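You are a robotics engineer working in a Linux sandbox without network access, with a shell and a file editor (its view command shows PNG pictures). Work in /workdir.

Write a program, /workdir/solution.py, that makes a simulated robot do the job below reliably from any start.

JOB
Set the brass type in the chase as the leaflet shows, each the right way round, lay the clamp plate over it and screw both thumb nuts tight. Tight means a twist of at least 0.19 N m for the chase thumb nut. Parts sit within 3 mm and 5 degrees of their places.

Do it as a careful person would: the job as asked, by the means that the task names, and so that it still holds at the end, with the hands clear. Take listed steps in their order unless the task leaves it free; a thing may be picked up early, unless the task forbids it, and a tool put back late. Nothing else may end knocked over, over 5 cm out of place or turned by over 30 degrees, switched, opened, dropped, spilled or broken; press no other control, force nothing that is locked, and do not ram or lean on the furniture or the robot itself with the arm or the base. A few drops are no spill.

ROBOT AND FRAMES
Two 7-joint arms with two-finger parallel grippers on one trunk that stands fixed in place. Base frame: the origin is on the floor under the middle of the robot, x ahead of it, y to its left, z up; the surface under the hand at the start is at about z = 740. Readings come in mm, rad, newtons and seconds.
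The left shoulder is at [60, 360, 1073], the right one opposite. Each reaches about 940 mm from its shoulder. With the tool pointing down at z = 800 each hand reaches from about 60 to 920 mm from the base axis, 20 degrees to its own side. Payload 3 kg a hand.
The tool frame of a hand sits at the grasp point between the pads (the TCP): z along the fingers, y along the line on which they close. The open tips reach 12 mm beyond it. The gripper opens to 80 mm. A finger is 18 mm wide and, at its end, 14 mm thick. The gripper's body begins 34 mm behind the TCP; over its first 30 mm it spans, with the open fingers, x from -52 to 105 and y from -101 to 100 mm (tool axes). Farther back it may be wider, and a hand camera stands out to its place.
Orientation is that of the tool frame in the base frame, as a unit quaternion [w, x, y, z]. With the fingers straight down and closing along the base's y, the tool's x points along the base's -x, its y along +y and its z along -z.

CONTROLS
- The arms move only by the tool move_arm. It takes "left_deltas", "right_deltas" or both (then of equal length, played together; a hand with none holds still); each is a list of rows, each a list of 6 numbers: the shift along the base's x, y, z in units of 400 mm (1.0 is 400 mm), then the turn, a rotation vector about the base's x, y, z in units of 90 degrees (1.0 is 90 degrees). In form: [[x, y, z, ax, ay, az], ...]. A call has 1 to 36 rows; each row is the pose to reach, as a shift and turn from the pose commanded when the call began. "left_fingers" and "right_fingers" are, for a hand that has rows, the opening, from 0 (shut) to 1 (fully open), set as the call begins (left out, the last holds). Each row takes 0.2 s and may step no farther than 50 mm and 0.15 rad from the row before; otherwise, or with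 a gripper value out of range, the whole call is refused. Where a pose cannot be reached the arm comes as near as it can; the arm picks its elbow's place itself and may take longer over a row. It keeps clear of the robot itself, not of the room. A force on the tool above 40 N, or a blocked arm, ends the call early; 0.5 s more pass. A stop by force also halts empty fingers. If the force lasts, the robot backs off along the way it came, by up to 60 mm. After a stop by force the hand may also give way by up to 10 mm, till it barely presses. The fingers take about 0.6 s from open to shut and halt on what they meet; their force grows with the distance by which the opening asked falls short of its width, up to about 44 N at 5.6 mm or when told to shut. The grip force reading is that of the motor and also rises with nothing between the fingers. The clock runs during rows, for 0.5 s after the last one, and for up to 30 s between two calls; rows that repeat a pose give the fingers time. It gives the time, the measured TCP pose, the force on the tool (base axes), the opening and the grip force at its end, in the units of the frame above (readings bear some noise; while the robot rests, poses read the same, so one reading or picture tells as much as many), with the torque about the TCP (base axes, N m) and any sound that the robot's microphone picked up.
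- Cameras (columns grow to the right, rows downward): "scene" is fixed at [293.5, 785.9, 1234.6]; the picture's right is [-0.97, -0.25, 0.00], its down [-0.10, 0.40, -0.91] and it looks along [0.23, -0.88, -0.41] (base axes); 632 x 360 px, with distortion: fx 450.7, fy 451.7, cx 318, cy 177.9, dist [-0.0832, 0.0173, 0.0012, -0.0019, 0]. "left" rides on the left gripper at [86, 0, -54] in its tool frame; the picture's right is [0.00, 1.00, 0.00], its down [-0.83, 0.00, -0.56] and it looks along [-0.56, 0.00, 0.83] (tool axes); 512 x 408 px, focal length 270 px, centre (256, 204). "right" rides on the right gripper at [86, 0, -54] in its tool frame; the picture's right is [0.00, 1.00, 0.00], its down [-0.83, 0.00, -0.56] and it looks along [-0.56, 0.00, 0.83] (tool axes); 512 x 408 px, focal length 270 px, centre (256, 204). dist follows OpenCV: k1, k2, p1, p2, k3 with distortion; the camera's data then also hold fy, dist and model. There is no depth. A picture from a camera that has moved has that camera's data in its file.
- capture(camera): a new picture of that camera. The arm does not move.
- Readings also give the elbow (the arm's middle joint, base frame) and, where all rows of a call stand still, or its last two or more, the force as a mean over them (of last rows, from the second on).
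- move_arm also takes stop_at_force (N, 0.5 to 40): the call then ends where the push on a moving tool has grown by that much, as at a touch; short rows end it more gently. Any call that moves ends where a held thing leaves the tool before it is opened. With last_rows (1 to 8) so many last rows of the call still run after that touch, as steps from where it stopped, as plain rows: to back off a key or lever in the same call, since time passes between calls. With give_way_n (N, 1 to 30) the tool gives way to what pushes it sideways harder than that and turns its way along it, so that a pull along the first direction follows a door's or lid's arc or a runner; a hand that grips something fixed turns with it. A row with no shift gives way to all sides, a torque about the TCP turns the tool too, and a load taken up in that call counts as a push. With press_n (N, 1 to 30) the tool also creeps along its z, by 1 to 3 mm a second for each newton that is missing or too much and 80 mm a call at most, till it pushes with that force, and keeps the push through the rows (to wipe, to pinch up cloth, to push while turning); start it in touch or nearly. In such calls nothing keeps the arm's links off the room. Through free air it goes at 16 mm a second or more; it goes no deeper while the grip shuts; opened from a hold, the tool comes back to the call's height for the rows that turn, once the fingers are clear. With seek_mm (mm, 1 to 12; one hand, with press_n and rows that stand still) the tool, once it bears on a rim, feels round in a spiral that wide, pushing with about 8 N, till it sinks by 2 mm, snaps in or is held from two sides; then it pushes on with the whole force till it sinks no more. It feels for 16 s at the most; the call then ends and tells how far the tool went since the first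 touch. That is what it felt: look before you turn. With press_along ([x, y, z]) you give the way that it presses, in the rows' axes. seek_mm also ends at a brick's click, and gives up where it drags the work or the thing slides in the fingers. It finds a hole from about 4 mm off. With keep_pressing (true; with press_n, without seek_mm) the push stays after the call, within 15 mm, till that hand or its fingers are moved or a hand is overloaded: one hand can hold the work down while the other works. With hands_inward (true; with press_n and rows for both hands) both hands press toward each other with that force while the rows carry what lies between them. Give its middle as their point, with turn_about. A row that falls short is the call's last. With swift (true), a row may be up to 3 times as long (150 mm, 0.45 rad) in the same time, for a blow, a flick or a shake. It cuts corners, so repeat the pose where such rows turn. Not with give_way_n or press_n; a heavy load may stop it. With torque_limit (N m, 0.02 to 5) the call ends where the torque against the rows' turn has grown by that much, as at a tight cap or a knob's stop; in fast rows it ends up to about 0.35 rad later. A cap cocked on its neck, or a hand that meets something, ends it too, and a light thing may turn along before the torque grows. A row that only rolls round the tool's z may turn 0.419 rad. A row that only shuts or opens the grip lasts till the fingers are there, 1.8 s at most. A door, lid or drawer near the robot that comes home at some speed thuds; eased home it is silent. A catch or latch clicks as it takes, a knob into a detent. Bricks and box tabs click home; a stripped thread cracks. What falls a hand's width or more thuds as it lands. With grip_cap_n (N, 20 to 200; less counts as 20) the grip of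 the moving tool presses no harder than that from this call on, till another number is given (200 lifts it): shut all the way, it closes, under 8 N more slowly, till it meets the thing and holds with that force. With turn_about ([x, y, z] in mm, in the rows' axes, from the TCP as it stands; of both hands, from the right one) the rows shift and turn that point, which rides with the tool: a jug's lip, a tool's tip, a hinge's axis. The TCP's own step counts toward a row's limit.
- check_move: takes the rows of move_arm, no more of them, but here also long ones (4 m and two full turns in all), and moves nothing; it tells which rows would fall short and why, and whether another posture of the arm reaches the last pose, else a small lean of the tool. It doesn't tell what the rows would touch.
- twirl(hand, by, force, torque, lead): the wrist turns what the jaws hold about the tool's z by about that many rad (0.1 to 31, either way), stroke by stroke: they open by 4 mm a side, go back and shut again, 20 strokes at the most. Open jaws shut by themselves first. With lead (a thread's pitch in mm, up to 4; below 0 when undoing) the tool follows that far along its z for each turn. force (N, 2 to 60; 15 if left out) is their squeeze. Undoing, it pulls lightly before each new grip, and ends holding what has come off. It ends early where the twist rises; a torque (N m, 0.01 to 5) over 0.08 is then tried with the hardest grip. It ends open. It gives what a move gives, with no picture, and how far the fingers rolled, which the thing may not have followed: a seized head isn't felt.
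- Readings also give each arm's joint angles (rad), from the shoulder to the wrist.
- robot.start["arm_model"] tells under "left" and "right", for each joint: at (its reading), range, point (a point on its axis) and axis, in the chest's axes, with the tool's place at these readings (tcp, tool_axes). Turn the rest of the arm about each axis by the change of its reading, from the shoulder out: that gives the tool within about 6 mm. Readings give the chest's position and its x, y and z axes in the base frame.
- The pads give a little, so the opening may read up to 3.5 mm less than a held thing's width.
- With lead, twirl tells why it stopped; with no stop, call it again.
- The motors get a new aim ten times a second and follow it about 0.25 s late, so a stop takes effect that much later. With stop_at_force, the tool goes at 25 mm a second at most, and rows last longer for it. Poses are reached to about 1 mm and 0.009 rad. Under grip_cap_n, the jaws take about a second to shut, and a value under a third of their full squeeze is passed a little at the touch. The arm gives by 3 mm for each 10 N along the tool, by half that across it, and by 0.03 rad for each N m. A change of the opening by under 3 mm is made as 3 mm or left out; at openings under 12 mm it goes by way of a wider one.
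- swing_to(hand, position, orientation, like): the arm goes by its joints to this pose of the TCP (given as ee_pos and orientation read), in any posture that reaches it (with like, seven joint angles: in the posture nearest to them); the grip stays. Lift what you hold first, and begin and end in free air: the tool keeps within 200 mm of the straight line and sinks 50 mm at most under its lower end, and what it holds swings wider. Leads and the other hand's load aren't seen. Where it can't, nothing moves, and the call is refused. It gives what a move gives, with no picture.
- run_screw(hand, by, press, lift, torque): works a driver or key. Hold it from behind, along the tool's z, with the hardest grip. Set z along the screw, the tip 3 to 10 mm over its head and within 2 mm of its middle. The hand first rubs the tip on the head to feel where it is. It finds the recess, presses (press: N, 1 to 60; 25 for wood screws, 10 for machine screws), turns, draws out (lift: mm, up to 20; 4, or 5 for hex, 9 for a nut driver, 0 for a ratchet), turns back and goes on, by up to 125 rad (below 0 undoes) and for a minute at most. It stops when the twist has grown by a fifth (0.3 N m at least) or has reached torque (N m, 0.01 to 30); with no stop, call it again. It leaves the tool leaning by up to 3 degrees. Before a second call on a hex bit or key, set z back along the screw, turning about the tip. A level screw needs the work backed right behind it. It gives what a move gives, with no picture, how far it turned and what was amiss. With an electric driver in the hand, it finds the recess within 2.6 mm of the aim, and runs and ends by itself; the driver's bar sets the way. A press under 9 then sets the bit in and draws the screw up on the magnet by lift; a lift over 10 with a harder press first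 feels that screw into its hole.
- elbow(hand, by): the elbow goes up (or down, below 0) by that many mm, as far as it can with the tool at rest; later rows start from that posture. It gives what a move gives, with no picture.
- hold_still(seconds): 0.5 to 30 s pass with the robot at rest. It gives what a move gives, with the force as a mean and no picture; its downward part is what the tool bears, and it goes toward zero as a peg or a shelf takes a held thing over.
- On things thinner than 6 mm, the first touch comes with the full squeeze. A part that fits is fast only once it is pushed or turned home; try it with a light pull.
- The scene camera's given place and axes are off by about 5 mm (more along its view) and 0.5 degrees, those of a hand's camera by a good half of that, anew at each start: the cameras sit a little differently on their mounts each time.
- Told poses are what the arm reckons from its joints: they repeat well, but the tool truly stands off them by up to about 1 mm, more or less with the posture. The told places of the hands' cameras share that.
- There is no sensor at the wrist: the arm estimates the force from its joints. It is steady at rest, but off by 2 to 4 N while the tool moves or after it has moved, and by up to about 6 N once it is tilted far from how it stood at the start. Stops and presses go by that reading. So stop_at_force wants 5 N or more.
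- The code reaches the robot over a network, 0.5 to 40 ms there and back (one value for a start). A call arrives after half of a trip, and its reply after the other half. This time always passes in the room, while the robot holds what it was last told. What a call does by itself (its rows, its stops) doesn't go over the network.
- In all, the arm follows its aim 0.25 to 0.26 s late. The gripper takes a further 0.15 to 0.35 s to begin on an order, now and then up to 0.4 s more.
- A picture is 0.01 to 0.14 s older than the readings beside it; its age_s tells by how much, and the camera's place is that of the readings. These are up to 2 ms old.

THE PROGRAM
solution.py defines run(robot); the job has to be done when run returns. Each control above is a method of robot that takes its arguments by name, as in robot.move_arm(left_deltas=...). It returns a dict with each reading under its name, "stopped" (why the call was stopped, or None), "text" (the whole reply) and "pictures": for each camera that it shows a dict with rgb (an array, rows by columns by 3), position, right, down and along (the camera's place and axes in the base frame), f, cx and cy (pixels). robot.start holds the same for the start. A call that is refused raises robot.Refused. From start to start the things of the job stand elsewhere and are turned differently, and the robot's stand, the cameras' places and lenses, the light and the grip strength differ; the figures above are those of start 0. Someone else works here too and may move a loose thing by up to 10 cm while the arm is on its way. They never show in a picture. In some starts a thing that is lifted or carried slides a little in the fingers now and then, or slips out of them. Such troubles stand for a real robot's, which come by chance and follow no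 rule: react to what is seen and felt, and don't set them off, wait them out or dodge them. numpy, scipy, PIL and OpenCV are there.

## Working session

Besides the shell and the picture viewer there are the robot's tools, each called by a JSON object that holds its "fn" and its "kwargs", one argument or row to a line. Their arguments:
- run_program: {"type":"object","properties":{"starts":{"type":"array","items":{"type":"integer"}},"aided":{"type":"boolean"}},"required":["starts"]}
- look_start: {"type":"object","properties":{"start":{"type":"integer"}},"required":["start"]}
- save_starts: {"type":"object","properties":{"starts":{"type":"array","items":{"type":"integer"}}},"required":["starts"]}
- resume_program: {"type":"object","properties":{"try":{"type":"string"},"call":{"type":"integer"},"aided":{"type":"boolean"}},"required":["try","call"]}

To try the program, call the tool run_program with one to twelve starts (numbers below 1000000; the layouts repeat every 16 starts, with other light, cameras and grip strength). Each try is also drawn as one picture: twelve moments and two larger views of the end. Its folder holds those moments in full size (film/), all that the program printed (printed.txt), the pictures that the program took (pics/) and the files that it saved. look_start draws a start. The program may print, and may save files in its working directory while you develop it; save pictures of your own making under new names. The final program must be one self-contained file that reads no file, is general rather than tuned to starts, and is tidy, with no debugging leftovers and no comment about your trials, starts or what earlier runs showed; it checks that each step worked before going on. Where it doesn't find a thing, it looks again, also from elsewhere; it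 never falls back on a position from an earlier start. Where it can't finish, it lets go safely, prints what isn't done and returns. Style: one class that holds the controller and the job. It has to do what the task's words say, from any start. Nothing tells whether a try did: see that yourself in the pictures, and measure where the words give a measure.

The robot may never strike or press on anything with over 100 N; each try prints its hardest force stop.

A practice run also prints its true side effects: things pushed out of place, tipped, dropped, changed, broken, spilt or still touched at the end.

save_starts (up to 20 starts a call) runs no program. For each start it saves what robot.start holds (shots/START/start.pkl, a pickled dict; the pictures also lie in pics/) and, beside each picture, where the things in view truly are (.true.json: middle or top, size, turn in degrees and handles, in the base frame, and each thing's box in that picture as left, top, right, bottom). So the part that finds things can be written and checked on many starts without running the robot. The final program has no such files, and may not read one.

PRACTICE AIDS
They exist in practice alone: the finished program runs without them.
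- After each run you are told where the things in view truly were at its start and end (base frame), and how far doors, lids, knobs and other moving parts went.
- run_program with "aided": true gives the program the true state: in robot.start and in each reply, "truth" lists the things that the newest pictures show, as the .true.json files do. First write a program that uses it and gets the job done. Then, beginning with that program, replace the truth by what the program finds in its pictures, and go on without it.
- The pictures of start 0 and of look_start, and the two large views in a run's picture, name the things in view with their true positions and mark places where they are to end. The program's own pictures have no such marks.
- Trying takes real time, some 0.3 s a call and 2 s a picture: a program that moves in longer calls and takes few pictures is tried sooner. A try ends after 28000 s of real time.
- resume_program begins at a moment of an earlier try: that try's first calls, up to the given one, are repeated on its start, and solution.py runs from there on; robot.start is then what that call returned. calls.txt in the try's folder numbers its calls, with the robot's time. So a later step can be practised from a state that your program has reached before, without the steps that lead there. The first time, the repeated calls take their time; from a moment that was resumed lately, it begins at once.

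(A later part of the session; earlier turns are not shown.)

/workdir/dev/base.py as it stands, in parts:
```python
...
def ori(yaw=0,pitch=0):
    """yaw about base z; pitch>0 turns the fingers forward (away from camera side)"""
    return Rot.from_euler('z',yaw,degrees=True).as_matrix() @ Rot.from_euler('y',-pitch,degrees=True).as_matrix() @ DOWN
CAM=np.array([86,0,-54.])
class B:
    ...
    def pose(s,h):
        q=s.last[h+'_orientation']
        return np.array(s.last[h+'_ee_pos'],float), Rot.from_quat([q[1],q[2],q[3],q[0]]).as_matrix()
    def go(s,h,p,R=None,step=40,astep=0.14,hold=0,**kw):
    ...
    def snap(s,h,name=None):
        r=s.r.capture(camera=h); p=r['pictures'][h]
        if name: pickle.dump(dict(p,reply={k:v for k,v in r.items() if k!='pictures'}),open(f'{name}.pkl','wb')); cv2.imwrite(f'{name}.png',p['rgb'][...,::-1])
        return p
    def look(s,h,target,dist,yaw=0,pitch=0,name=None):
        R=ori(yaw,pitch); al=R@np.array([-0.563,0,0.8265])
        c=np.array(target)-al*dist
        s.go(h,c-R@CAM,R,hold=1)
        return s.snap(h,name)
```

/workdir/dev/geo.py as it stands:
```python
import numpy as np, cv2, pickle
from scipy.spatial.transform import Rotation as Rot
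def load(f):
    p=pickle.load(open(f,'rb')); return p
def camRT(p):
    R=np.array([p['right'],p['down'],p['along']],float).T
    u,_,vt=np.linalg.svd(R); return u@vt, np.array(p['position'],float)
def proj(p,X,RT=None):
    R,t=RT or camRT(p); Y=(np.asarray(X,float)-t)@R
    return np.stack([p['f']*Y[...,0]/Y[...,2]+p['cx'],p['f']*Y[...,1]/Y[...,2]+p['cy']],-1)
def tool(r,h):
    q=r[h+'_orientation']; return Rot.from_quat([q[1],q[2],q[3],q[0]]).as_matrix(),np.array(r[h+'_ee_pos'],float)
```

View /tmp/a.png

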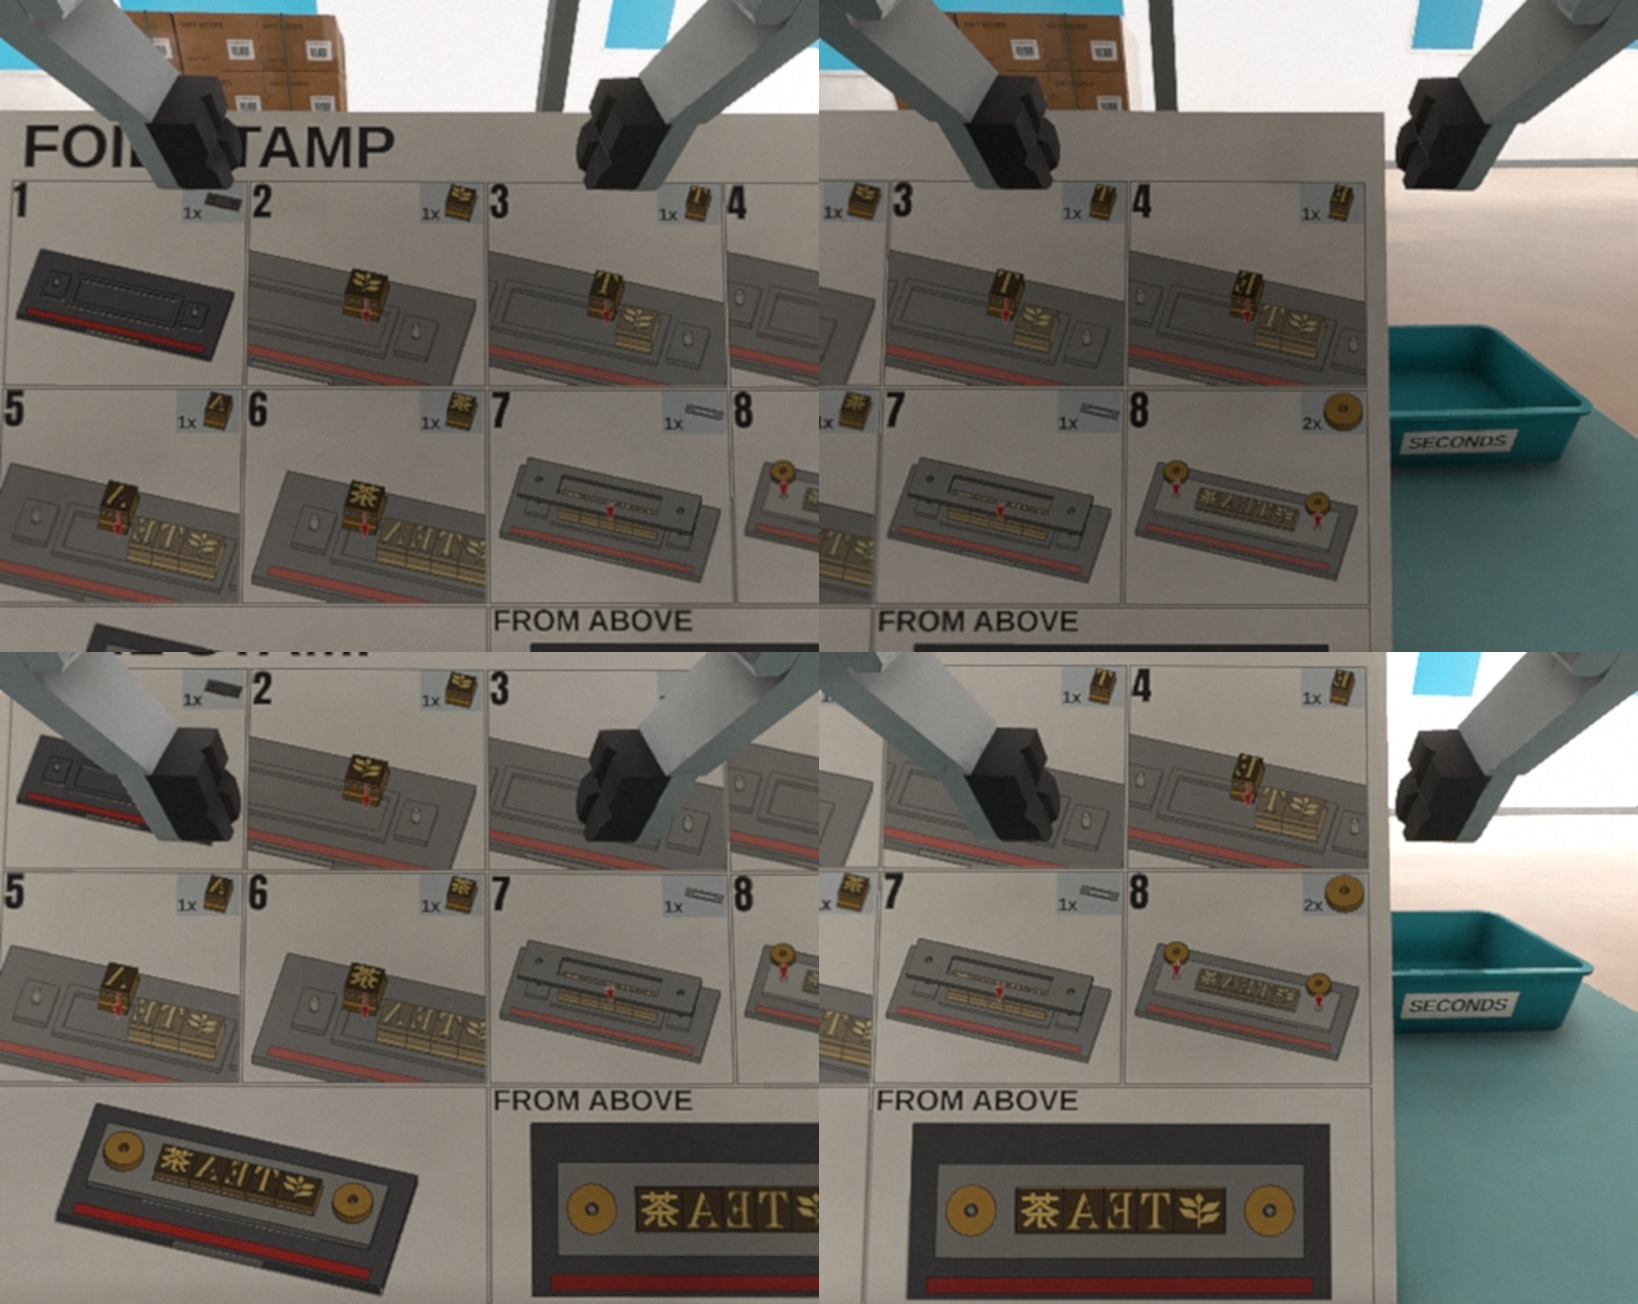

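View /tmp/b.png

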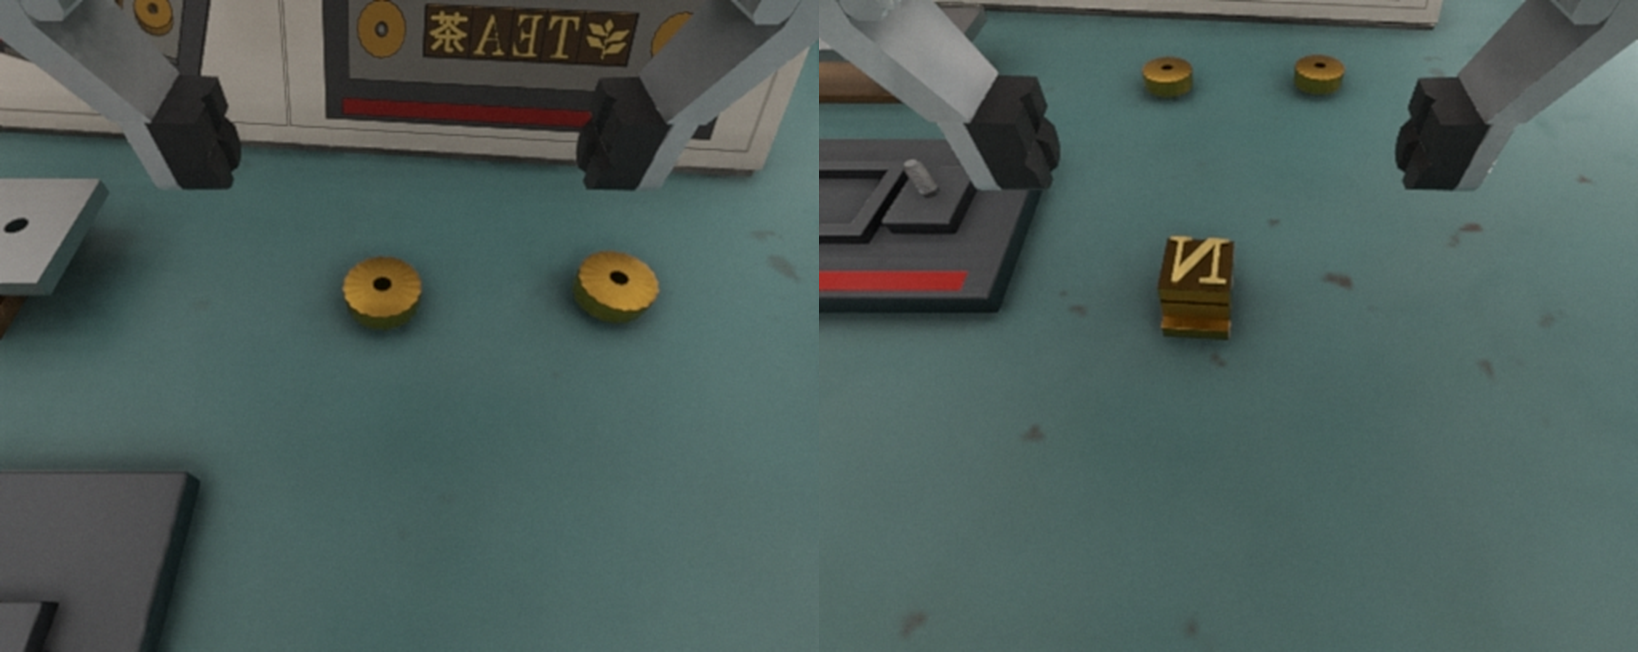

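```bash
cd /workdir; python3 - <<'E'
import sys; sys.path.insert(0,'dev')
from geo import *
p=load('runs/003_start0/n_obl.pkl'); print({k:v for k,v in p['reply'].items() if k!='truth'})
E
python3 - <<'E'
s=open('dev/base.py').read()
s=s.replace("""        r=s.r.capture(camera=h); p=r['pictures'][h]
        if name: pickle.dump(dict(p,reply={k:v for k,v in r.items() if k!='pictures'})""","""        r=s.r.capture(camera=h); p=r['pictures'][h]
        if name: pickle.dump(dict(p,hand=h,cmd=s.cmd[h],truth=r.get('truth'),reply={k:v for k,v in s.last.items() if k!='pictures'})""")
s=s.replace("s.go(h,c-R@CAM,R,hold=1)","s.go(h,c-R@CAM,R,hold=3)")
open('dev/base.py','w').write(s)
E
cat dev/base.py > solution.py; cat >> solution.py <<'E'
def run(robot):
    b=B(robot)
    T={t['name']:t for t in robot.start['truth']}
    C=np.array(T['type chase']['centre']); C[2]=750
    for h,o,sg in (('right','left',1),('left','right',-1)):
        b.go(o,[450,sg*420,1050],ori())
        b.go(h,[C[0]-50,C[1],950],ori())
        k=0
        for yaw,pitch,d,off in [(0,-34,200,0),(0,-34,150,50),(0,-34,150,-50),(0,0,170,0),(0,0,140,60),(0,0,140,-60),(45,0,170,0),(90,0,150,-40),(90,0,135,30),(90,-34,150,-40),(0,0,250,0),(-45,0,170,0),(-90,0,150,40),(-90,0,135,-30),(-90,-34,150,40)]:
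            b.look(h,C+[0,off,0],d,yaw,pitch,f'{h}_chase_{k:02d}'); k+=1
            print(h,k,np.round(b.pose(h)[0]-b.cmd[h][0],1),np.round(Rot.from_matrix(b.pose(h)[1]@b.cmd[h][1].T).as_rotvec(),4),b.last[h+'_joint angles'],b.last[h+'_contact_force'])
        b.go(h,[C[0]-100,C[1],900],ori())
        for k,w in enumerate((1,0.6,0.3,0)):
            b.go(h,b.cmd[h][0],fingers=w,hold=4); b.snap(h,f'{h}_fing_{k}'); print(b.last[h+'_gripper_width'],b.last[h+'_grip_force'])
        b.go(h,b.cmd[h][0],fingers=1,hold=3)
        if h=='right':
            P=np.array(T['clamp plate']['centre'])
            for k,(yaw,pitch,d) in enumerate([(0,0,150),(0,-20,170),(60,0,170),(-60,0,170)]):
                b.look(h,P,d,yaw,pitch,f'{h}_plate_{k}')
            b.go(h,[C[0]-100,C[1],900],ori())
E
```

```text
{'stopped': None, 'text': 'taken', 'taken': ''}
```

{"fn": "run_program", "kwargs": {
  "starts": [1],
  "aided": true
}}

```text
start 1: the program ran to its end; ended at 109 s after 93 calls; force stops 0; side effects: none; picture: runs/004_start1/film.png
truly, at the start (base frame, mm): sprig die middle [587.0, -245.0, 752.0], turned -54.0 degrees; letter t type middle [540.0, 386.0, 752.0], turned -71.0 degrees; letter e type middle [338.0, -56.0, 752.0], turned 95.0 degrees; letter a type middle [616.0, 259.0, 752.0], turned 53.0 degrees; tea character type middle [744.0, 397.0, 752.0], turned 116.0 degrees; clamp plate middle [710.0, 140.0, 761.0], turned -90.0 degrees; chase thumb nut middle [619.0, -52.0, 745.0], turned 160.0 degrees; chase thumb nut middle [616.0, -117.0, 745.0], turned -127.0 degrees; letter n type middle [550.0, -80.0, 752.0], turned -94.0 degrees; letter s type middle [550.0, 280.0, 752.0], turned -76.0 degrees; type chase middle [590.0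, 100.0, 754.0], turned -90.0 degrees
truly, at the end (base frame, mm): sprig die middle [587.0, -245.0, 752.0], turned -54.0 degrees; letter t type middle [540.0, 386.0, 752.0], turned -71.0 degrees; letter e type middle [338.0, -56.0, 752.0], turned 95.0 degrees; letter a type middle [616.0, 259.0, 752.0], turned 53.0 degrees; tea character type middle [744.0, 397.0, 752.0], turned 116.0 degrees; clamp plate middle [710.0, 140.0, 761.0], turned -90.0 degrees; chase thumb nut middle [619.0, -52.0, 745.0], turned 160.0 degrees; chase thumb nut middle [616.0, -117.0, 745.0], turned -127.0 degrees; type chase middle [590.0, 100.0, 754.0], turned -90.0 degrees; letter s type middle [550.0, 280.0, 752.0], turned -76.0 degrees; letter n type middle [550.0, -80.0, 752.0], turned -94.0 degrees
0.815, 0.318, 1.386, -0.574, 1.396, -0.536] [2.1, 2.2, -1.2]
right 11 [-16.1 -48.2  61.6] [ 0.004 -0.098  0.   ] [0.522, 0.297, 0.232, 1.993, -0.185, 0.794, 0.867] [0.3, -0.5, -2.7]
right 12 [-15.7 -48.5  61.3] [-0.0688 -0.0668  0.0006] [0.644, 0.531, 0.072, 1.787, -0.178, 0.827, 1.613] [0.9, 0.7, -0.8]
right 13 [-15.3 -47.7  61.3] [-0.0962 -0.     -0.    ] [1.237, 0.775, -0.625, 1.578, 0.419, 1.005, 2.072] [0.2, 0.1, -1.7]
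right 14 [-15.9 -48.4  61.2] [-0.0962 -0.      0.0014] [1.23, 0.66, -0.653, 1.824, 0.407, 0.869, 1.965] [-0.8, 0.1, -0.3]
right 15 [-15.8 -48.2  62.4] [-0.0963 -0.005  -0.003 ] [0.901, 0.548, -0.281, 1.929, 1.051, 0.609, 1.388] [1.4, 0.7, 1.6]
80.1 0.1
48.1 0.1
23.9 0.1
0.0 31.9
left 1 [0.2 0.  0.4] [-0.0007 -0.0005  0.0044] [0.208, 0.869, 0.22, 1.299, 0.056, 1.539, 0.386] [-1.0, 1.2, -0.9]
left 2 [ 0.4  0.2 -0.1] [-0.0019 -0.0005  0.0006] [0.159, 0.894, 0.188, 1.386, 0.031, 1.438, 0.307] [-1.2, 1.3, -1.0]
left 3 [ 0.2  0.2 -0.5] [-0.0019 -0.0005  0.0006] [0.283, 1.033, 0.223, 1.141, 0.058, 1.52, 0.435] [-2.3, 1.6, -1.8]
left 4 [-0.1  0.  -0.1] [-0.002 -0.002 -0.002] [0.325, 0.464, 0.136, 2.101, -0.11, 0.579, 0.538] [-0.9, -1.6, -0.2]
left 5 [-0.2 -0.3 -0.2] [-0.002 -0.002  0.   ] [0.237, 0.501, 0.113, 2.128, -0.106, 0.517, 0.429] [-0.2, -0.6, 0.2]
left 6 [ 0.5 -0.6  0.1] [-0.002 -0.002  0.   ] [0.414, 0.614, 0.126, 1.916, -0.124, 0.616, 0.618] [-1.0, -0.3, 0.8]
left 7 [ 0.5 -0.4 -0.3] [ 0.0034 -0.0029 -0.004 ] [0.503, 0.475, -0.031, 2.077, 0.021, 0.588, 1.241] [-0.4, -0.3, -0.4]
left 8 [ 0.1 -0.3 -0.2] [ 0.0042  0.0014 -0.0028] [0.681, 0.564, -0.168, 1.986, 0.154, 0.607, 1.979] [-1.4, -0.5, -1.1]
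left 9 [0.3 0.  0.4] [-0.0028  0.     -0.0028] [0.651, 0.525, -0.244, 2.115, 0.246, 0.527, 1.792] [-0.6, -0.8, 0.0]
left 10 [ 0.  -0.4  0.4] [ 0.0036 -0.0009  0.0018] [0.108, 0.56, 0.293, 2.103, 0.984, 0.482, 1.031] [-2.3, 0.3, 0.4]
left 11 [0.2 0.1 0.2] [ 0.    -0.002 -0.002] [0.349, 0.232, 0.15, 2.25, -0.058, 0.661, 0.539] [-0.3, 0.2, -1.4]
left 12 [ 0.3  0.3 -0. ] [-0.0055  0.0023  0.0014] [0.215, 0.473, 0.229, 2.1, -0.178, 0.588, -0.215] [-1.6, -0.8, 0.6]
left 13 [ 0.8  0.2 -0.2] [-0.      0.0028 -0.0014] [0.031, 0.517, 0.351, 2.11, -0.323, 0.567, -0.956] [-0.9, -0.7, 0.7]
left 14 [ 0.1 -0.1 -0.2] [ 0.0014  0.0014 -0.0014] [0.169, 0.62, 0.346, 1.97, -0.349, 0.611, -0.827] [-0.4, 0.0, -0.2]
left 15 [ 0.3 -0.5  0.5] [0.0009 0.0027 0.0008] [0.475, 0.705, 0.129, 1.744, -0.627, 1.15, -0.588] [0.0, -1.8, 0.1]
80.1 0.0
48.1 0.1
23.9 0.1
0.0 32.0
```

```bash
cd /workdir; head -14 runs/004_start1/printed.txt; head -30 runs/004_start1/calls.txt | tr '\n' ';'; python3 - <<'E'
import sys; sys.path.insert(0,'dev')
from geo import *
import glob
np.set_printoptions(precision=2,suppress=True)
for f in sorted(glob.glob('runs/004_start1/*_chase*.pkl'))[::2]:
    p=load(f); Rt,t=tool(p['reply'],p['hand']); R,c=camRT(p)
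    print(f[-18:],t,Rt.T@(c-t),Rot.from_matrix(Rt.T@R).as_euler('xyz',degrees=True))
print(load('runs/004_start1/right_chase_00.pkl')['reply']['text'])
E
```

```text
right 1 [-14.8  -0.9  14.4] [-0.0007 -0.0923  0.0044] [0.536, 1.295, 0.251, 0.483, 0.056, 1.778, 0.651] [-1.6, -1.0, 0.5]
right 2 [-15.8 -48.2  60.6] [ 0.0019 -0.0962 -0.0006] [0.524, 1.279, 0.281, 0.527, 0.028, 1.749, 0.66] [-1.0, 0.1, -0.4]
right 3 [-16.1 -48.3  61.5] [ 0.0006 -0.0962  0.0019] [0.33, 0.888, 0.267, 1.237, 0.044, 1.466, 0.529] [-1.1, 1.2, -1.4]
right 4 [-15.6 -48.2  61.1] [ 0.    -0.094 -0.004] [0.532, 0.494, 0.175, 1.874, -0.216, 0.717, 0.845] [-0.1, 1.2, -1.4]
right 5 [-15.7 -48.3  60.9] [ 0.    -0.094 -0.004] [0.581, 0.681, 0.192, 1.63, -0.26, 0.785, 0.911] [1.1, 2.3, -0.9]
right 6 [-16.  -48.   61.5] [ 0.    -0.094 -0.004] [0.424, 0.482, 0.182, 1.976, -0.234, 0.625, 0.77] [-1.2, -0.3, -0.9]
right 7 [-15.8 -48.3  61.3] [ 0.0688 -0.0668 -0.0024] [0.311, 0.506, 0.382, 1.902, -0.267, 0.684, 0.058] [1.8, -0.7, -0.8]
right 8 [-16.  -48.1  61.6] [ 0.0948  0.0042 -0.0028] [0.093, 0.559, 0.553, 1.922, -0.314, 0.705, -0.763] [-0.4, -0.5, 0.1]
right 9 [-15.8 -48.2  61.7] [ 0.0948  0.0042 -0.0028] [0.257, 0.705, 0.517, 1.707, -0.361, 0.773, -0.654] [0.6, 0.3, 0.8]
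right 10 [-15.7 -48.2  61.8] [ 0.0993 -0.0035 -0.0019] [0.541, 0.815, 0.318, 1.386, -0.574, 1.396, -0.536] [2.1, 2.2, -1.2]
right 11 [-16.1 -48.2  61.6] [ 0.004 -0.098  0.   ] [0.522, 0.297, 0.232, 1.993, -0.185, 0.794, 0.867] [0.3, -0.5, -2.7]
right 12 [-15.7 -48.5  61.3] [-0.0688 -0.0668  0.0006] [0.644, 0.531, 0.072, 1.787, -0.178, 0.827, 1.613] [0.9, 0.7, -0.8]
right 13 [-15.3 -47.7  61.3] [-0.0962 -0.     -0.    ] [1.237, 0.775, -0.625, 1.578, 0.419, 1.005, 2.072] [0.2, 0.1, -1.7]
right 14 [-15.9 -48.4  61.2] [-0.0962 -0.      0.0014] [1.23, 0.66, -0.653, 1.824, 0.407, 0.869, 1.965] [-0.8, 0.1, -0.3]
1 1.5 s move_arm;2 3.5 s move_arm;3 5.4 s move_arm;4 5.4 s capture;5 6.1 s move_arm;6 6.1 s capture;7 8.1 s move_arm;8 8.1 s capture;9 10.2 s move_arm;10 10.3 s capture;11 11.8 s move_arm;12 11.8 s capture;13 13.6 s move_arm;14 13.6 s capture;15 15.9 s move_arm;16 15.9 s capture;17 18.3 s move_arm;18 18.3 s capture;19 19.9 s move_arm;20 19.9 s capture;21 22.0 s move_arm;22 22.0 s capture;23 25.6 s move_arm;24 25.6 s capture;25 27.9 s move_arm;26 27.9 s capture;27 30.3 s move_arm;28 30.3 s capture;29 31.8 s move_arm;30 31.9 s capture;/left_chase_00.pkl [630.4 100.  857.5] [ 85.66   0.01 -54.3 ] [-34.13  -0.    90.01]
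/left_chase_02.pkl [630.6  50.2 806.6] [ 85.75   0.05 -54.61] [-34.15   0.05  89.9 ]
/left_chase_04.pkl [597.  159.7 811.5] [ 85.79  -0.21 -54.17] [-34.18   0.04  90.02]
/left_chase_06.pkl [583.6  92.7 836.2] [ 85.53  -0.53 -54.18] [-34.12   0.    89.96]
/left_chase_08.pkl [590.3 140.  808. ] [ 86.35  -0.64 -53.66] [-34.36   0.05  90.  ]
/left_chase_10.pkl [535.5 100.1 902.8] [ 85.69   0.03 -54.37] [-34.19   0.04  89.96]
/left_chase_12.pkl [590.8 138.6 819.8] [ 86.1    0.53 -54.2 ] [-34.13   0.01  90.02]
/left_chase_14.pkl [590.3  99.1 807.6] [ 86.1    0.68 -54.18] [-34.23  -0.01  90.03]
right_chase_01.pkl [614.6 101.8 867.7] [ 86.54  -1.05 -54.64] [-34.21  -0.07  89.9 ]
right_chase_03.pkl [564.7  51.8 897.6] [ 86.36  -0.86 -54.55] [-34.23   0.04  89.95]
right_chase_05.pkl [581.2  -8.  873.2] [ 86.47  -1.06 -54.46] [-34.22   0.03  89.93]
right_chase_07.pkl [574.   13.5 881.6] [ 86.92   0.16 -54.57] [-34.24  -0.06  90.  ]
right_chase_09.pkl [574.3  52.2 868.9] [ 87.01   0.19 -54.  ] [-34.27   0.    89.93]
right_chase_11.pkl [567.4  58.4 897.8] [ 85.75  -0.8  -54.56] [-34.15  -0.    90.03]
right_chase_13.pkl [574.1  11.6 868.8] [ 85.35  -0.18 -54.65] [-34.15   0.01  90.02]
time_s: 5.4
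left_ee_pos: [449.9, 419.6, 1049.9]
left_orientation: [-0.001, 0.0, 1.0, 0.0]
left_contact_force: [-1.6, -1.2, -0.9]
left_wrist_torque: [0.14, -0.29, -0.06]
left_gripper_width: 80.1
left_grip_force: 0.1
left_joint angles: [-0.024, -0.449, -0.122, 2.581, -0.063, 1.007, -0.101]
left_elbow: [-3.1, 368.9, 1393.1]
right_ee_pos: [615.4, 99.1, 871.5]
right_orientation: [-0.248, -0.002, 0.969, -0.001]
right_contact_force: [-1.6, -1.0, 0.5]
right_wrist_torque: [0.18, -0.3, 0.15]
right_gripper_width: 80.1
right_grip_force: 0.1
right_joint angles: [0.536, 1.295, 0.251, 0.483, 0.056, 1.778, 0.651]
right_elbow: [330.3, -176.0, 1082.0]
right hand out of reach, approached as far as the arm can: row 5 (row 5: the arm is stretched; short by 21.0 mm and 0.087 rad)
right joints allow a turn about the tool's z of: [1.396, -4.363]
chest position: [0.0, 0.0, 1073.0]
chest axes: [[1.0, 0.0, 0.0], [0.0, 1.0, 0.0], [0.0, 0.0, 1.0]]
```

```bash
cd /workdir; cat >> dev/geo.py <<'E'
def rectify(p,c,z,size,ppm,yaw=0,RT=None,interp=cv2.INTER_CUBIC):
    """top view: image right = local x, image up = local y"""
    w,h=int(size[0]*ppm),int(size[1]*ppm)
    u,v=np.meshgrid((np.arange(w)-(w-1)/2)/ppm,-(np.arange(h)-(h-1)/2)/ppm)
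    a=np.radians(yaw)
    X=np.stack([c[0]+u*np.cos(a)-v*np.sin(a),c[1]+u*np.sin(a)+v*np.cos(a),np.full_like(u,z)],-1)
    q=proj(p,X,RT).astype(np.float32)
    return cv2.remap(p['rgb'],q[...,0],q[...,1],interp)
def save(f,im): cv2.imwrite(f,im[...,::-1])
E
python3 - <<'E'
import sys; sys.path.insert(0,'dev')
from geo import *
A=[]
for k,box in ((1,(0,110,300,300)),(8,(156,100,356,290))):
    p=load(f'runs/004_start1/left_chase_{k:02d}.pkl')
    im=np.rot90(p['rgb'][box[1]:box[3],box[0]:box[2]],2)
    A.append(cv2.resize(np.clip(im*1.6,0,255).astype(np.uint8),None,fx=3.4,fy=3.4,interpolation=cv2.INTER_CUBIC))
p=load('runs/004_start1/left_fing_0.pkl');a=np.rot90(p['rgb'][258:378,60:240],2)
p=load('runs/004_start1/left_fing_2.pkl');b=np.rot90(p['rgb'][258:378,166:346],2)
B=cv2.resize((255*(np.hstack([a,b])/255)**0.6).astype(np.uint8),None,fx=1700/360,fy=1700/360,interpolation=cv2.INTER_CUBIC)
save('/tmp/a.png',np.vstack([np.hstack(A),B]))
E
```

```text
(no output)
```

View /tmp/a.png

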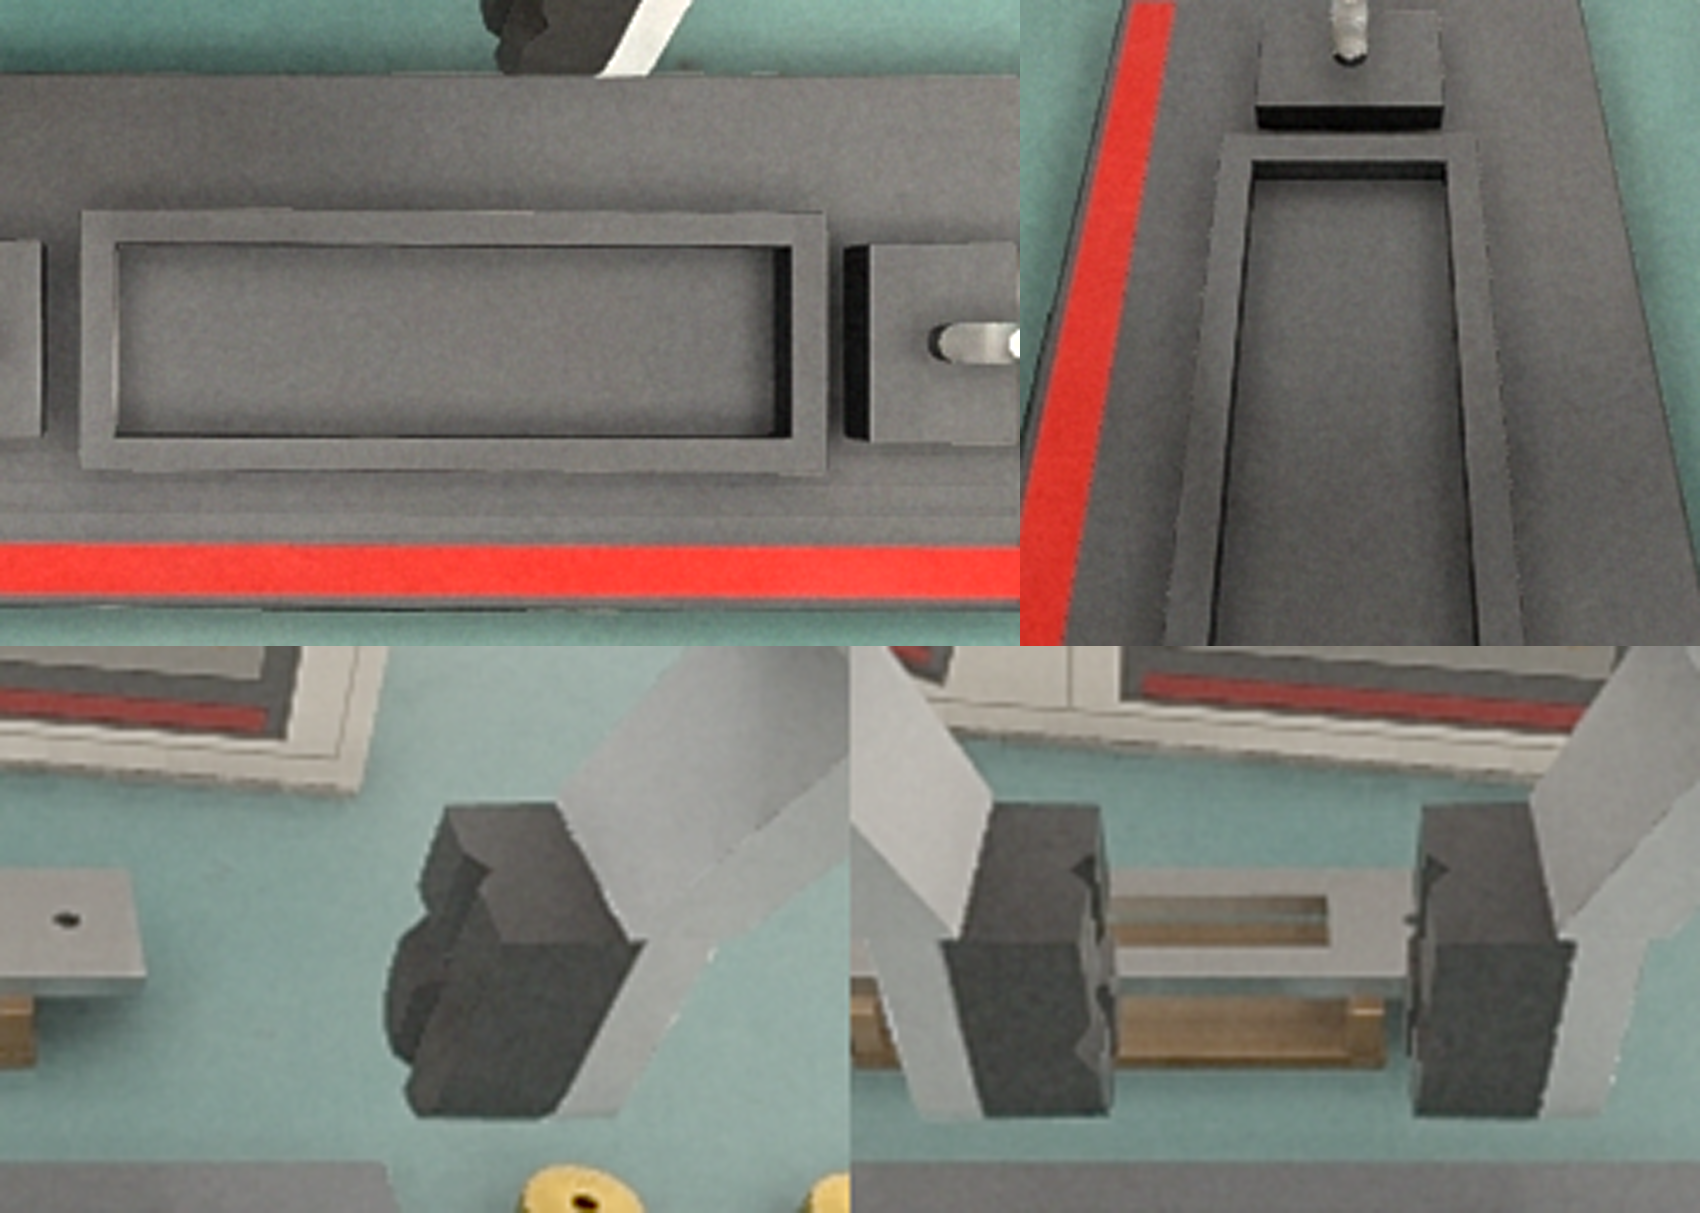

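```bash
cd /workdir; cat > dev/fitchase.py <<'E'
import sys; sys.path.insert(0,'dev')
from geo import *
import glob
from scipy.optimize import least_squares
np.set_printoptions(precision=2,suppress=True,linewidth=200)
# chase frame: x along the row (base -y), y away from robot (base +x), z up from table
G0=dict(zb=8,L=110,W=45,sx=101,s0=-42.5,s1=-34.5,py0=-15.7,py1=15.7,px=54.5,zw=13,wall=5,pad0=65,pad1=89,pady=16,zp=14,cy=0)
keys=list(G0); fixed=('L','W')
def segs(g):
    S=[]
    def rect(x0,x1,y0,y1,z,tag,sign):
        c=[(x0,y0),(x1,y0),(x1,y1),(x0,y1)]
        for i in range(4):
            S.append((np.array([*c[i],z]),np.array([*c[(i+1)%4],z]),tag,sign))
    rect(-g['L'],g['L'],-g['W'],g['W'],g['zb'],'base',1)
    rect(-g['sx'],g['sx'],g['s0'],g['s1'],g['zb'],'stripe',0)
    rect(-g['px'],g['px'],g['py0'],g['py1'],g['zw'],'in',-1)
    w=g['wall'];rect(-g['px']-w,g['px']+w,g['py0']-w,g['py1']+w,g['zw'],'out',1)
    rect(g['pad0'],g['pad1'],g['cy']-g['pady'],g['cy']+g['pady'],g['zp'],'pad',1)
    rect(-g['pad1'],-g['pad0'],g['cy']-g['pady'],g['cy']+g['pady'],g['zp'],'pad',1)
    rect(-g['px'],g['px'],g['py0'],g['py1'],g['zb'],'infoot',-1)
    return S
Rc=np.array([[0,1,0],[-1,0,0],[0,0,1.]])
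def measure(p,RT,g,C,rad):
    im=cv2.GaussianBlur(p['rgb'].astype(np.float32),(0,0),0.5)
    lum=im@np.float32([.3,.59,.11])
    out=[]
    cam=Rc.T@(RT[1]-C)
    for i,(a,b,tag,sign) in enumerate(segs(g)):
        d=b-a;Ln=np.linalg.norm(d);d=d/Ln;n3=np.array([d[1],-d[0],0])*(sign or 1)
        facing=(cam-a)@n3  # >0: side wall visible
        if tag in('in','out','pad','infoot') and facing<25: continue
        if tag=='base' and -10<facing<25: continue
        if rad>2.5 and tag not in('base','stripe'): continue
        t=np.linspace(2/Ln,1-2/Ln,max(3,int(Ln/1.5)))
        X=a+(b-a)*t[:,None]
        q=proj(p,X@Rc.T+C,RT); q2=proj(p,(X+d*.1)@Rc.T+C,RT); q3=proj(p,(X+n3*.1)@Rc.T+C,RT)
        T=q2-q;T/=np.linalg.norm(T,axis=1)[:,None];N=np.stack([T[:,1],-T[:,0]],1);N*=np.sign(((q3-q)*N).sum(1))[:,None]
        s=np.arange(-rad-1,rad+1.01,.25)
        M=(q[:,None]+N[:,None]*s[None,:,None]).astype(np.float32)
        pr=cv2.remap(lum if tag!='stripe' and not(tag=='base' and facing<0) else im[...,0]-im[...,1] ,M[...,0],M[...,1],cv2.INTER_CUBIC)
        gr=pr[:,4:]-pr[:,:-4]; sm=s[2:-2]
        gr=gr if tag=='infoot' else -gr
        k=gr[:,1:-1].argmax(1)+1;r=np.arange(len(k))
        y0,y1,y2=gr[r,k-1],gr[r,k],gr[r,k+1]
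        off=sm[k]+.25*np.clip(.5*(y0-y2)/(y0-2*y1+y2-1e-6),-1,1)
        ok=(y1>4)&(k>1)&(k<gr.shape[1]-2)&(q[:,0]>5)&(q[:,0]<506)&(q[:,1]>5)&(q[:,1]<402)&~((q[:,1]>282)&(abs(q[:,0]-256)>92))
        for j in np.where(ok)[0]: out.append((i,t[j],*(q[j]+N[j]*off[j]),*N[j]))
    return np.array(out)
if __name__=='__main__':
    F=sorted(glob.glob('runs/004_start1/*_chase*.pkl'))
    P=[load(f) for f in F]; C=np.array([590,100,740.])
    g=dict(G0); free=[k for k in keys if k not in fixed]
    X=np.zeros((len(P),6))
    def RTof(i,x):
        R,t=camRT(P[i]); return R@Rot.from_rotvec(x[:3]/200).as_matrix(),t+R@x[3:]
    def res(i,x,g,m):
        S=segs(g);A=np.array([s[0] for s in S]);Bq=np.array([s[1] for s in S]);k=m[:,0].astype(int)
        q=proj(P[i],(A[k]+(Bq[k]-A[k])*m[:,1:2])@Rc.T+C,RTof(i,x))
        return ((q-m[:,2:4])*m[:,4:6]).sum(1)
    for rad in (9,5,3,2.5,2.5,2,1.5,1.5):
        M=[measure(P[i],RTof(i,X[i]),g,C,rad) for i in range(len(P))]
        def f(v):
            gg=dict(g); gg.update(zip(free,v[:len(free)])); xx=v[len(free):].reshape(-1,6)
            r=[res(i,xx[i],gg,M[i]) for i in range(len(P))]
            r.append(xx.ravel()*0.1); r.append((v[:len(free)]-[G0[k] for k in free])*0.1); r.append([(gg['zb']-8)*100])
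            return np.concatenate(r)
        s=least_squares(f,np.r_[[g[k] for k in free],X.ravel()],loss='soft_l1',f_scale=.4,max_nfev=8)
        g.update(zip(free,s.x[:len(free)]));X=s.x[len(free):].reshape(-1,6)
        print(rad,len(s.fun),np.median(abs(s.fun)),{k:round(float(v),2) for k,v in g.items()})
    print(X)
    pickle.dump((F,[RTof(i,X[i]) for i in range(len(P))],g),open('dev/chasefit.pkl','wb'))
E
time python3 dev/fitchase.py
```

```text
9 17503 0.4989533486253086 {'zb': 6.68, 'L': 110.0, 'W': 45.0, 'sx': 100.79, 's0': -42.54, 's1': -34.4, 'py0': -15.7, 'py1': 15.7, 'px': 54.5, 'zw': 13.0, 'wall': 5.0, 'pad0': 65.0, 'pad1': 89.0, 'pady': 16.0, 'zp': 14.0, 'cy': -0.0}
5 17718 0.32172549417937624 {'zb': 6.88, 'L': 110.0, 'W': 45.0, 'sx': 100.89, 's0': -42.94, 's1': -34.58, 'py0': -15.7, 'py1': 15.7, 'px': 54.5, 'zw': 13.0, 'wall': 5.0, 'pad0': 65.0, 'pad1': 89.0, 'pady': 16.0, 'zp': 14.0, 'cy': -0.0}
3 16864 0.2222149915564165 {'zb': 8.07, 'L': 110.0, 'W': 45.0, 'sx': 100.79, 's0': -42.75, 's1': -34.41, 'py0': -15.7, 'py1': 15.7, 'px': 54.5, 'zw': 13.0, 'wall': 5.0, 'pad0': 65.0, 'pad1': 89.0, 'pady': 16.0, 'zp': 14.0, 'cy': -0.0}
2.5 22513 0.19492915568654046 {'zb': 8.26, 'L': 110.0, 'W': 45.0, 'sx': 100.75, 's0': -42.61, 's1': -34.27, 'py0': -15.84, 'py1': 15.77, 'px': 54.99, 'zw': 13.0, 'wall': 5.05, 'pad0': 66.24, 'pad1': 89.17, 'pady': 16.21, 'zp': 14.5, 'cy': -0.21}
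2.5 22715 0.16218892581325506 {'zb': 8.44, 'L': 110.0, 'W': 45.0, 'sx': 100.69, 's0': -42.43, 's1': -34.11, 'py0': -15.52, 'py1': 15.9, 'px': 54.96, 'zw': 13.09, 'wall': 5.3, 'pad0': 66.59, 'pad1': 90.0, 'pady': 16.03, 'zp': 14.2, 'cy': -0.03}
2 22588 0.13842068480272543 {'zb': 7.27, 'L': 110.0, 'W': 45.0, 'sx': 100.69, 's0': -42.33, 's1': -34.02, 'py0': -15.71, 'py1': 15.93, 'px': 54.97, 'zw': 11.9, 'wall': 5.3, 'pad0': 66.64, 'pad1': 90.31, 'pady': 15.95, 'zp': 12.94, 'cy': 0.04}
1.5 22831 0.14034718395955073 {'zb': 7.94, 'L': 110.0, 'W': 45.0, 'sx': 100.71, 's0': -42.33, 's1': -34.02, 'py0': -15.65, 'py1': 15.93, 'px': 54.97, 'zw': 12.57, 'wall': 5.36, 'pad0': 66.65, 'pad1': 90.36, 'pady': 15.94, 'zp': 13.6, 'cy': 0.05}
1.5 22835 0.14115702894116 {'zb': 7.99, 'L': 110.0, 'W': 45.0, 'sx': 100.74, 's0': -42.35, 's1': -34.03, 'py0': -15.67, 'py1': 15.92, 'px': 54.99, 'zw': 12.63, 'wall': 5.35, 'pad0': 66.64, 'pad1': 90.38, 'pady': 15.96, 'zp': 13.7, 'cy': 0.04}
[[-0.93  0.45 -0.46 -1.2   1.5  -1.67]
 [-0.1   0.4  -0.56 -0.68  2.   -1.17]
 [-0.04 -0.11 -0.55 -1.19  2.02 -1.33]
 [-2.86  0.66 -0.72 -1.18 -0.82 -1.62]
 [-3.34  0.41 -0.57 -0.47 -1.13 -1.11]
 [-3.6   0.89 -0.69 -1.61 -1.42 -1.01]
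 [-2.51 -0.45 -1.5  -0.44 -0.74 -1.73]
 [-0.45  0.96 -0.45 -1.57  0.34 -1.81]
 [-0.87  0.69 -0.58 -1.42  0.54 -1.91]
 [-0.73  0.47 -0.47 -1.47  1.2  -1.24]
 [-2.73  0.66 -0.63 -1.3  -1.64 -2.12]
 [-2.67  1.91  0.13 -2.48 -0.81 -1.68]
 [-1.17  1.39 -0.51 -1.56  0.09 -1.77]
 [-1.4   1.28 -0.4  -1.47  0.28 -1.78]
 [-0.86  1.73 -0.5  -1.99  1.03 -1.15]
 [-2.01 -1.1   1.23 -1.79  0.92  0.94]
 [-1.77 -1.24  1.24 -1.57  1.15  0.92]
 [ 0.35 -2.01  1.09 -1.28  3.75  0.41]
 [-2.55 -1.13  1.12 -1.81 -0.89  0.15]
 [-2.33 -1.49  1.16 -1.21 -0.32  0.01]
 [-3.14 -1.26  1.11 -1.98 -1.2   0.29]
 [-0.73 -2.15  0.7  -0.83  1.65 -0.27]
 [-0.6  -1.65  0.73 -2.33  1.67  0.76]
 [-0.31 -1.13  1.14 -3.16  1.99  0.73]
 [ 0.3  -0.92  1.16 -3.1   3.88  0.83]
 [-2.96 -1.4   1.23 -1.29 -2.33 -0.46]
 [-2.89 -0.34  2.09 -2.9  -1.62 -0.79]
 [-0.73 -1.03  0.97 -2.19  0.3  -0.83]
 [-0.46 -1.12  1.09 -2.24  0.93 -0.39]
 [-0.4  -0.49  1.37 -2.87  1.83  0.38]]
real	0m38.222s
user	0m47.505s
sys	0m1.414s
```

```bash
cd /workdir; python3 - <<'E'
import sys; sys.path.insert(0,'dev')
from fitchase import *
F,RT,g=pickle.load(open('dev/chasefit.pkl','rb'))
C=np.array([590,100,740.])
tiles=[]
for i,pt in ((4,(-105,-45,8)),(4,(-105,45,8)),(7,(105,-45,8)),(7,(105,45,8)),(4,(-78,0,20)),(7,(78,0,20))):
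    p=load(F[i]); q=proj(p,Rc@np.array(pt)+C,RT[i]); sc=9; r=32
    x0,y0=int(q[0]-r),int(q[1]-r)
    im=cv2.warpAffine((255*(p['rgb']/255)**.6).astype(np.uint8),np.float32([[sc,0,-x0*sc],[0,sc,-y0*sc]]),(2*r*sc,2*r*sc),flags=cv2.INTER_CUBIC)
    for a,b,tag,_ in segs(g):
        for t in np.linspace(0,1,int(np.linalg.norm(b-a))):
            u=(proj(p,Rc@(a+(b-a)*t)+C,RT[i])-[x0,y0])*sc
            cv2.circle(im,tuple(int(v) for v in u.round()),1,(255,255,0),-1)
    tiles.append(np.rot90(im,2))
save('/tmp/a.png',np.vstack([np.hstack(tiles[:3]),np.hstack(tiles[3:])]))
E
```

```text
(no output)
```

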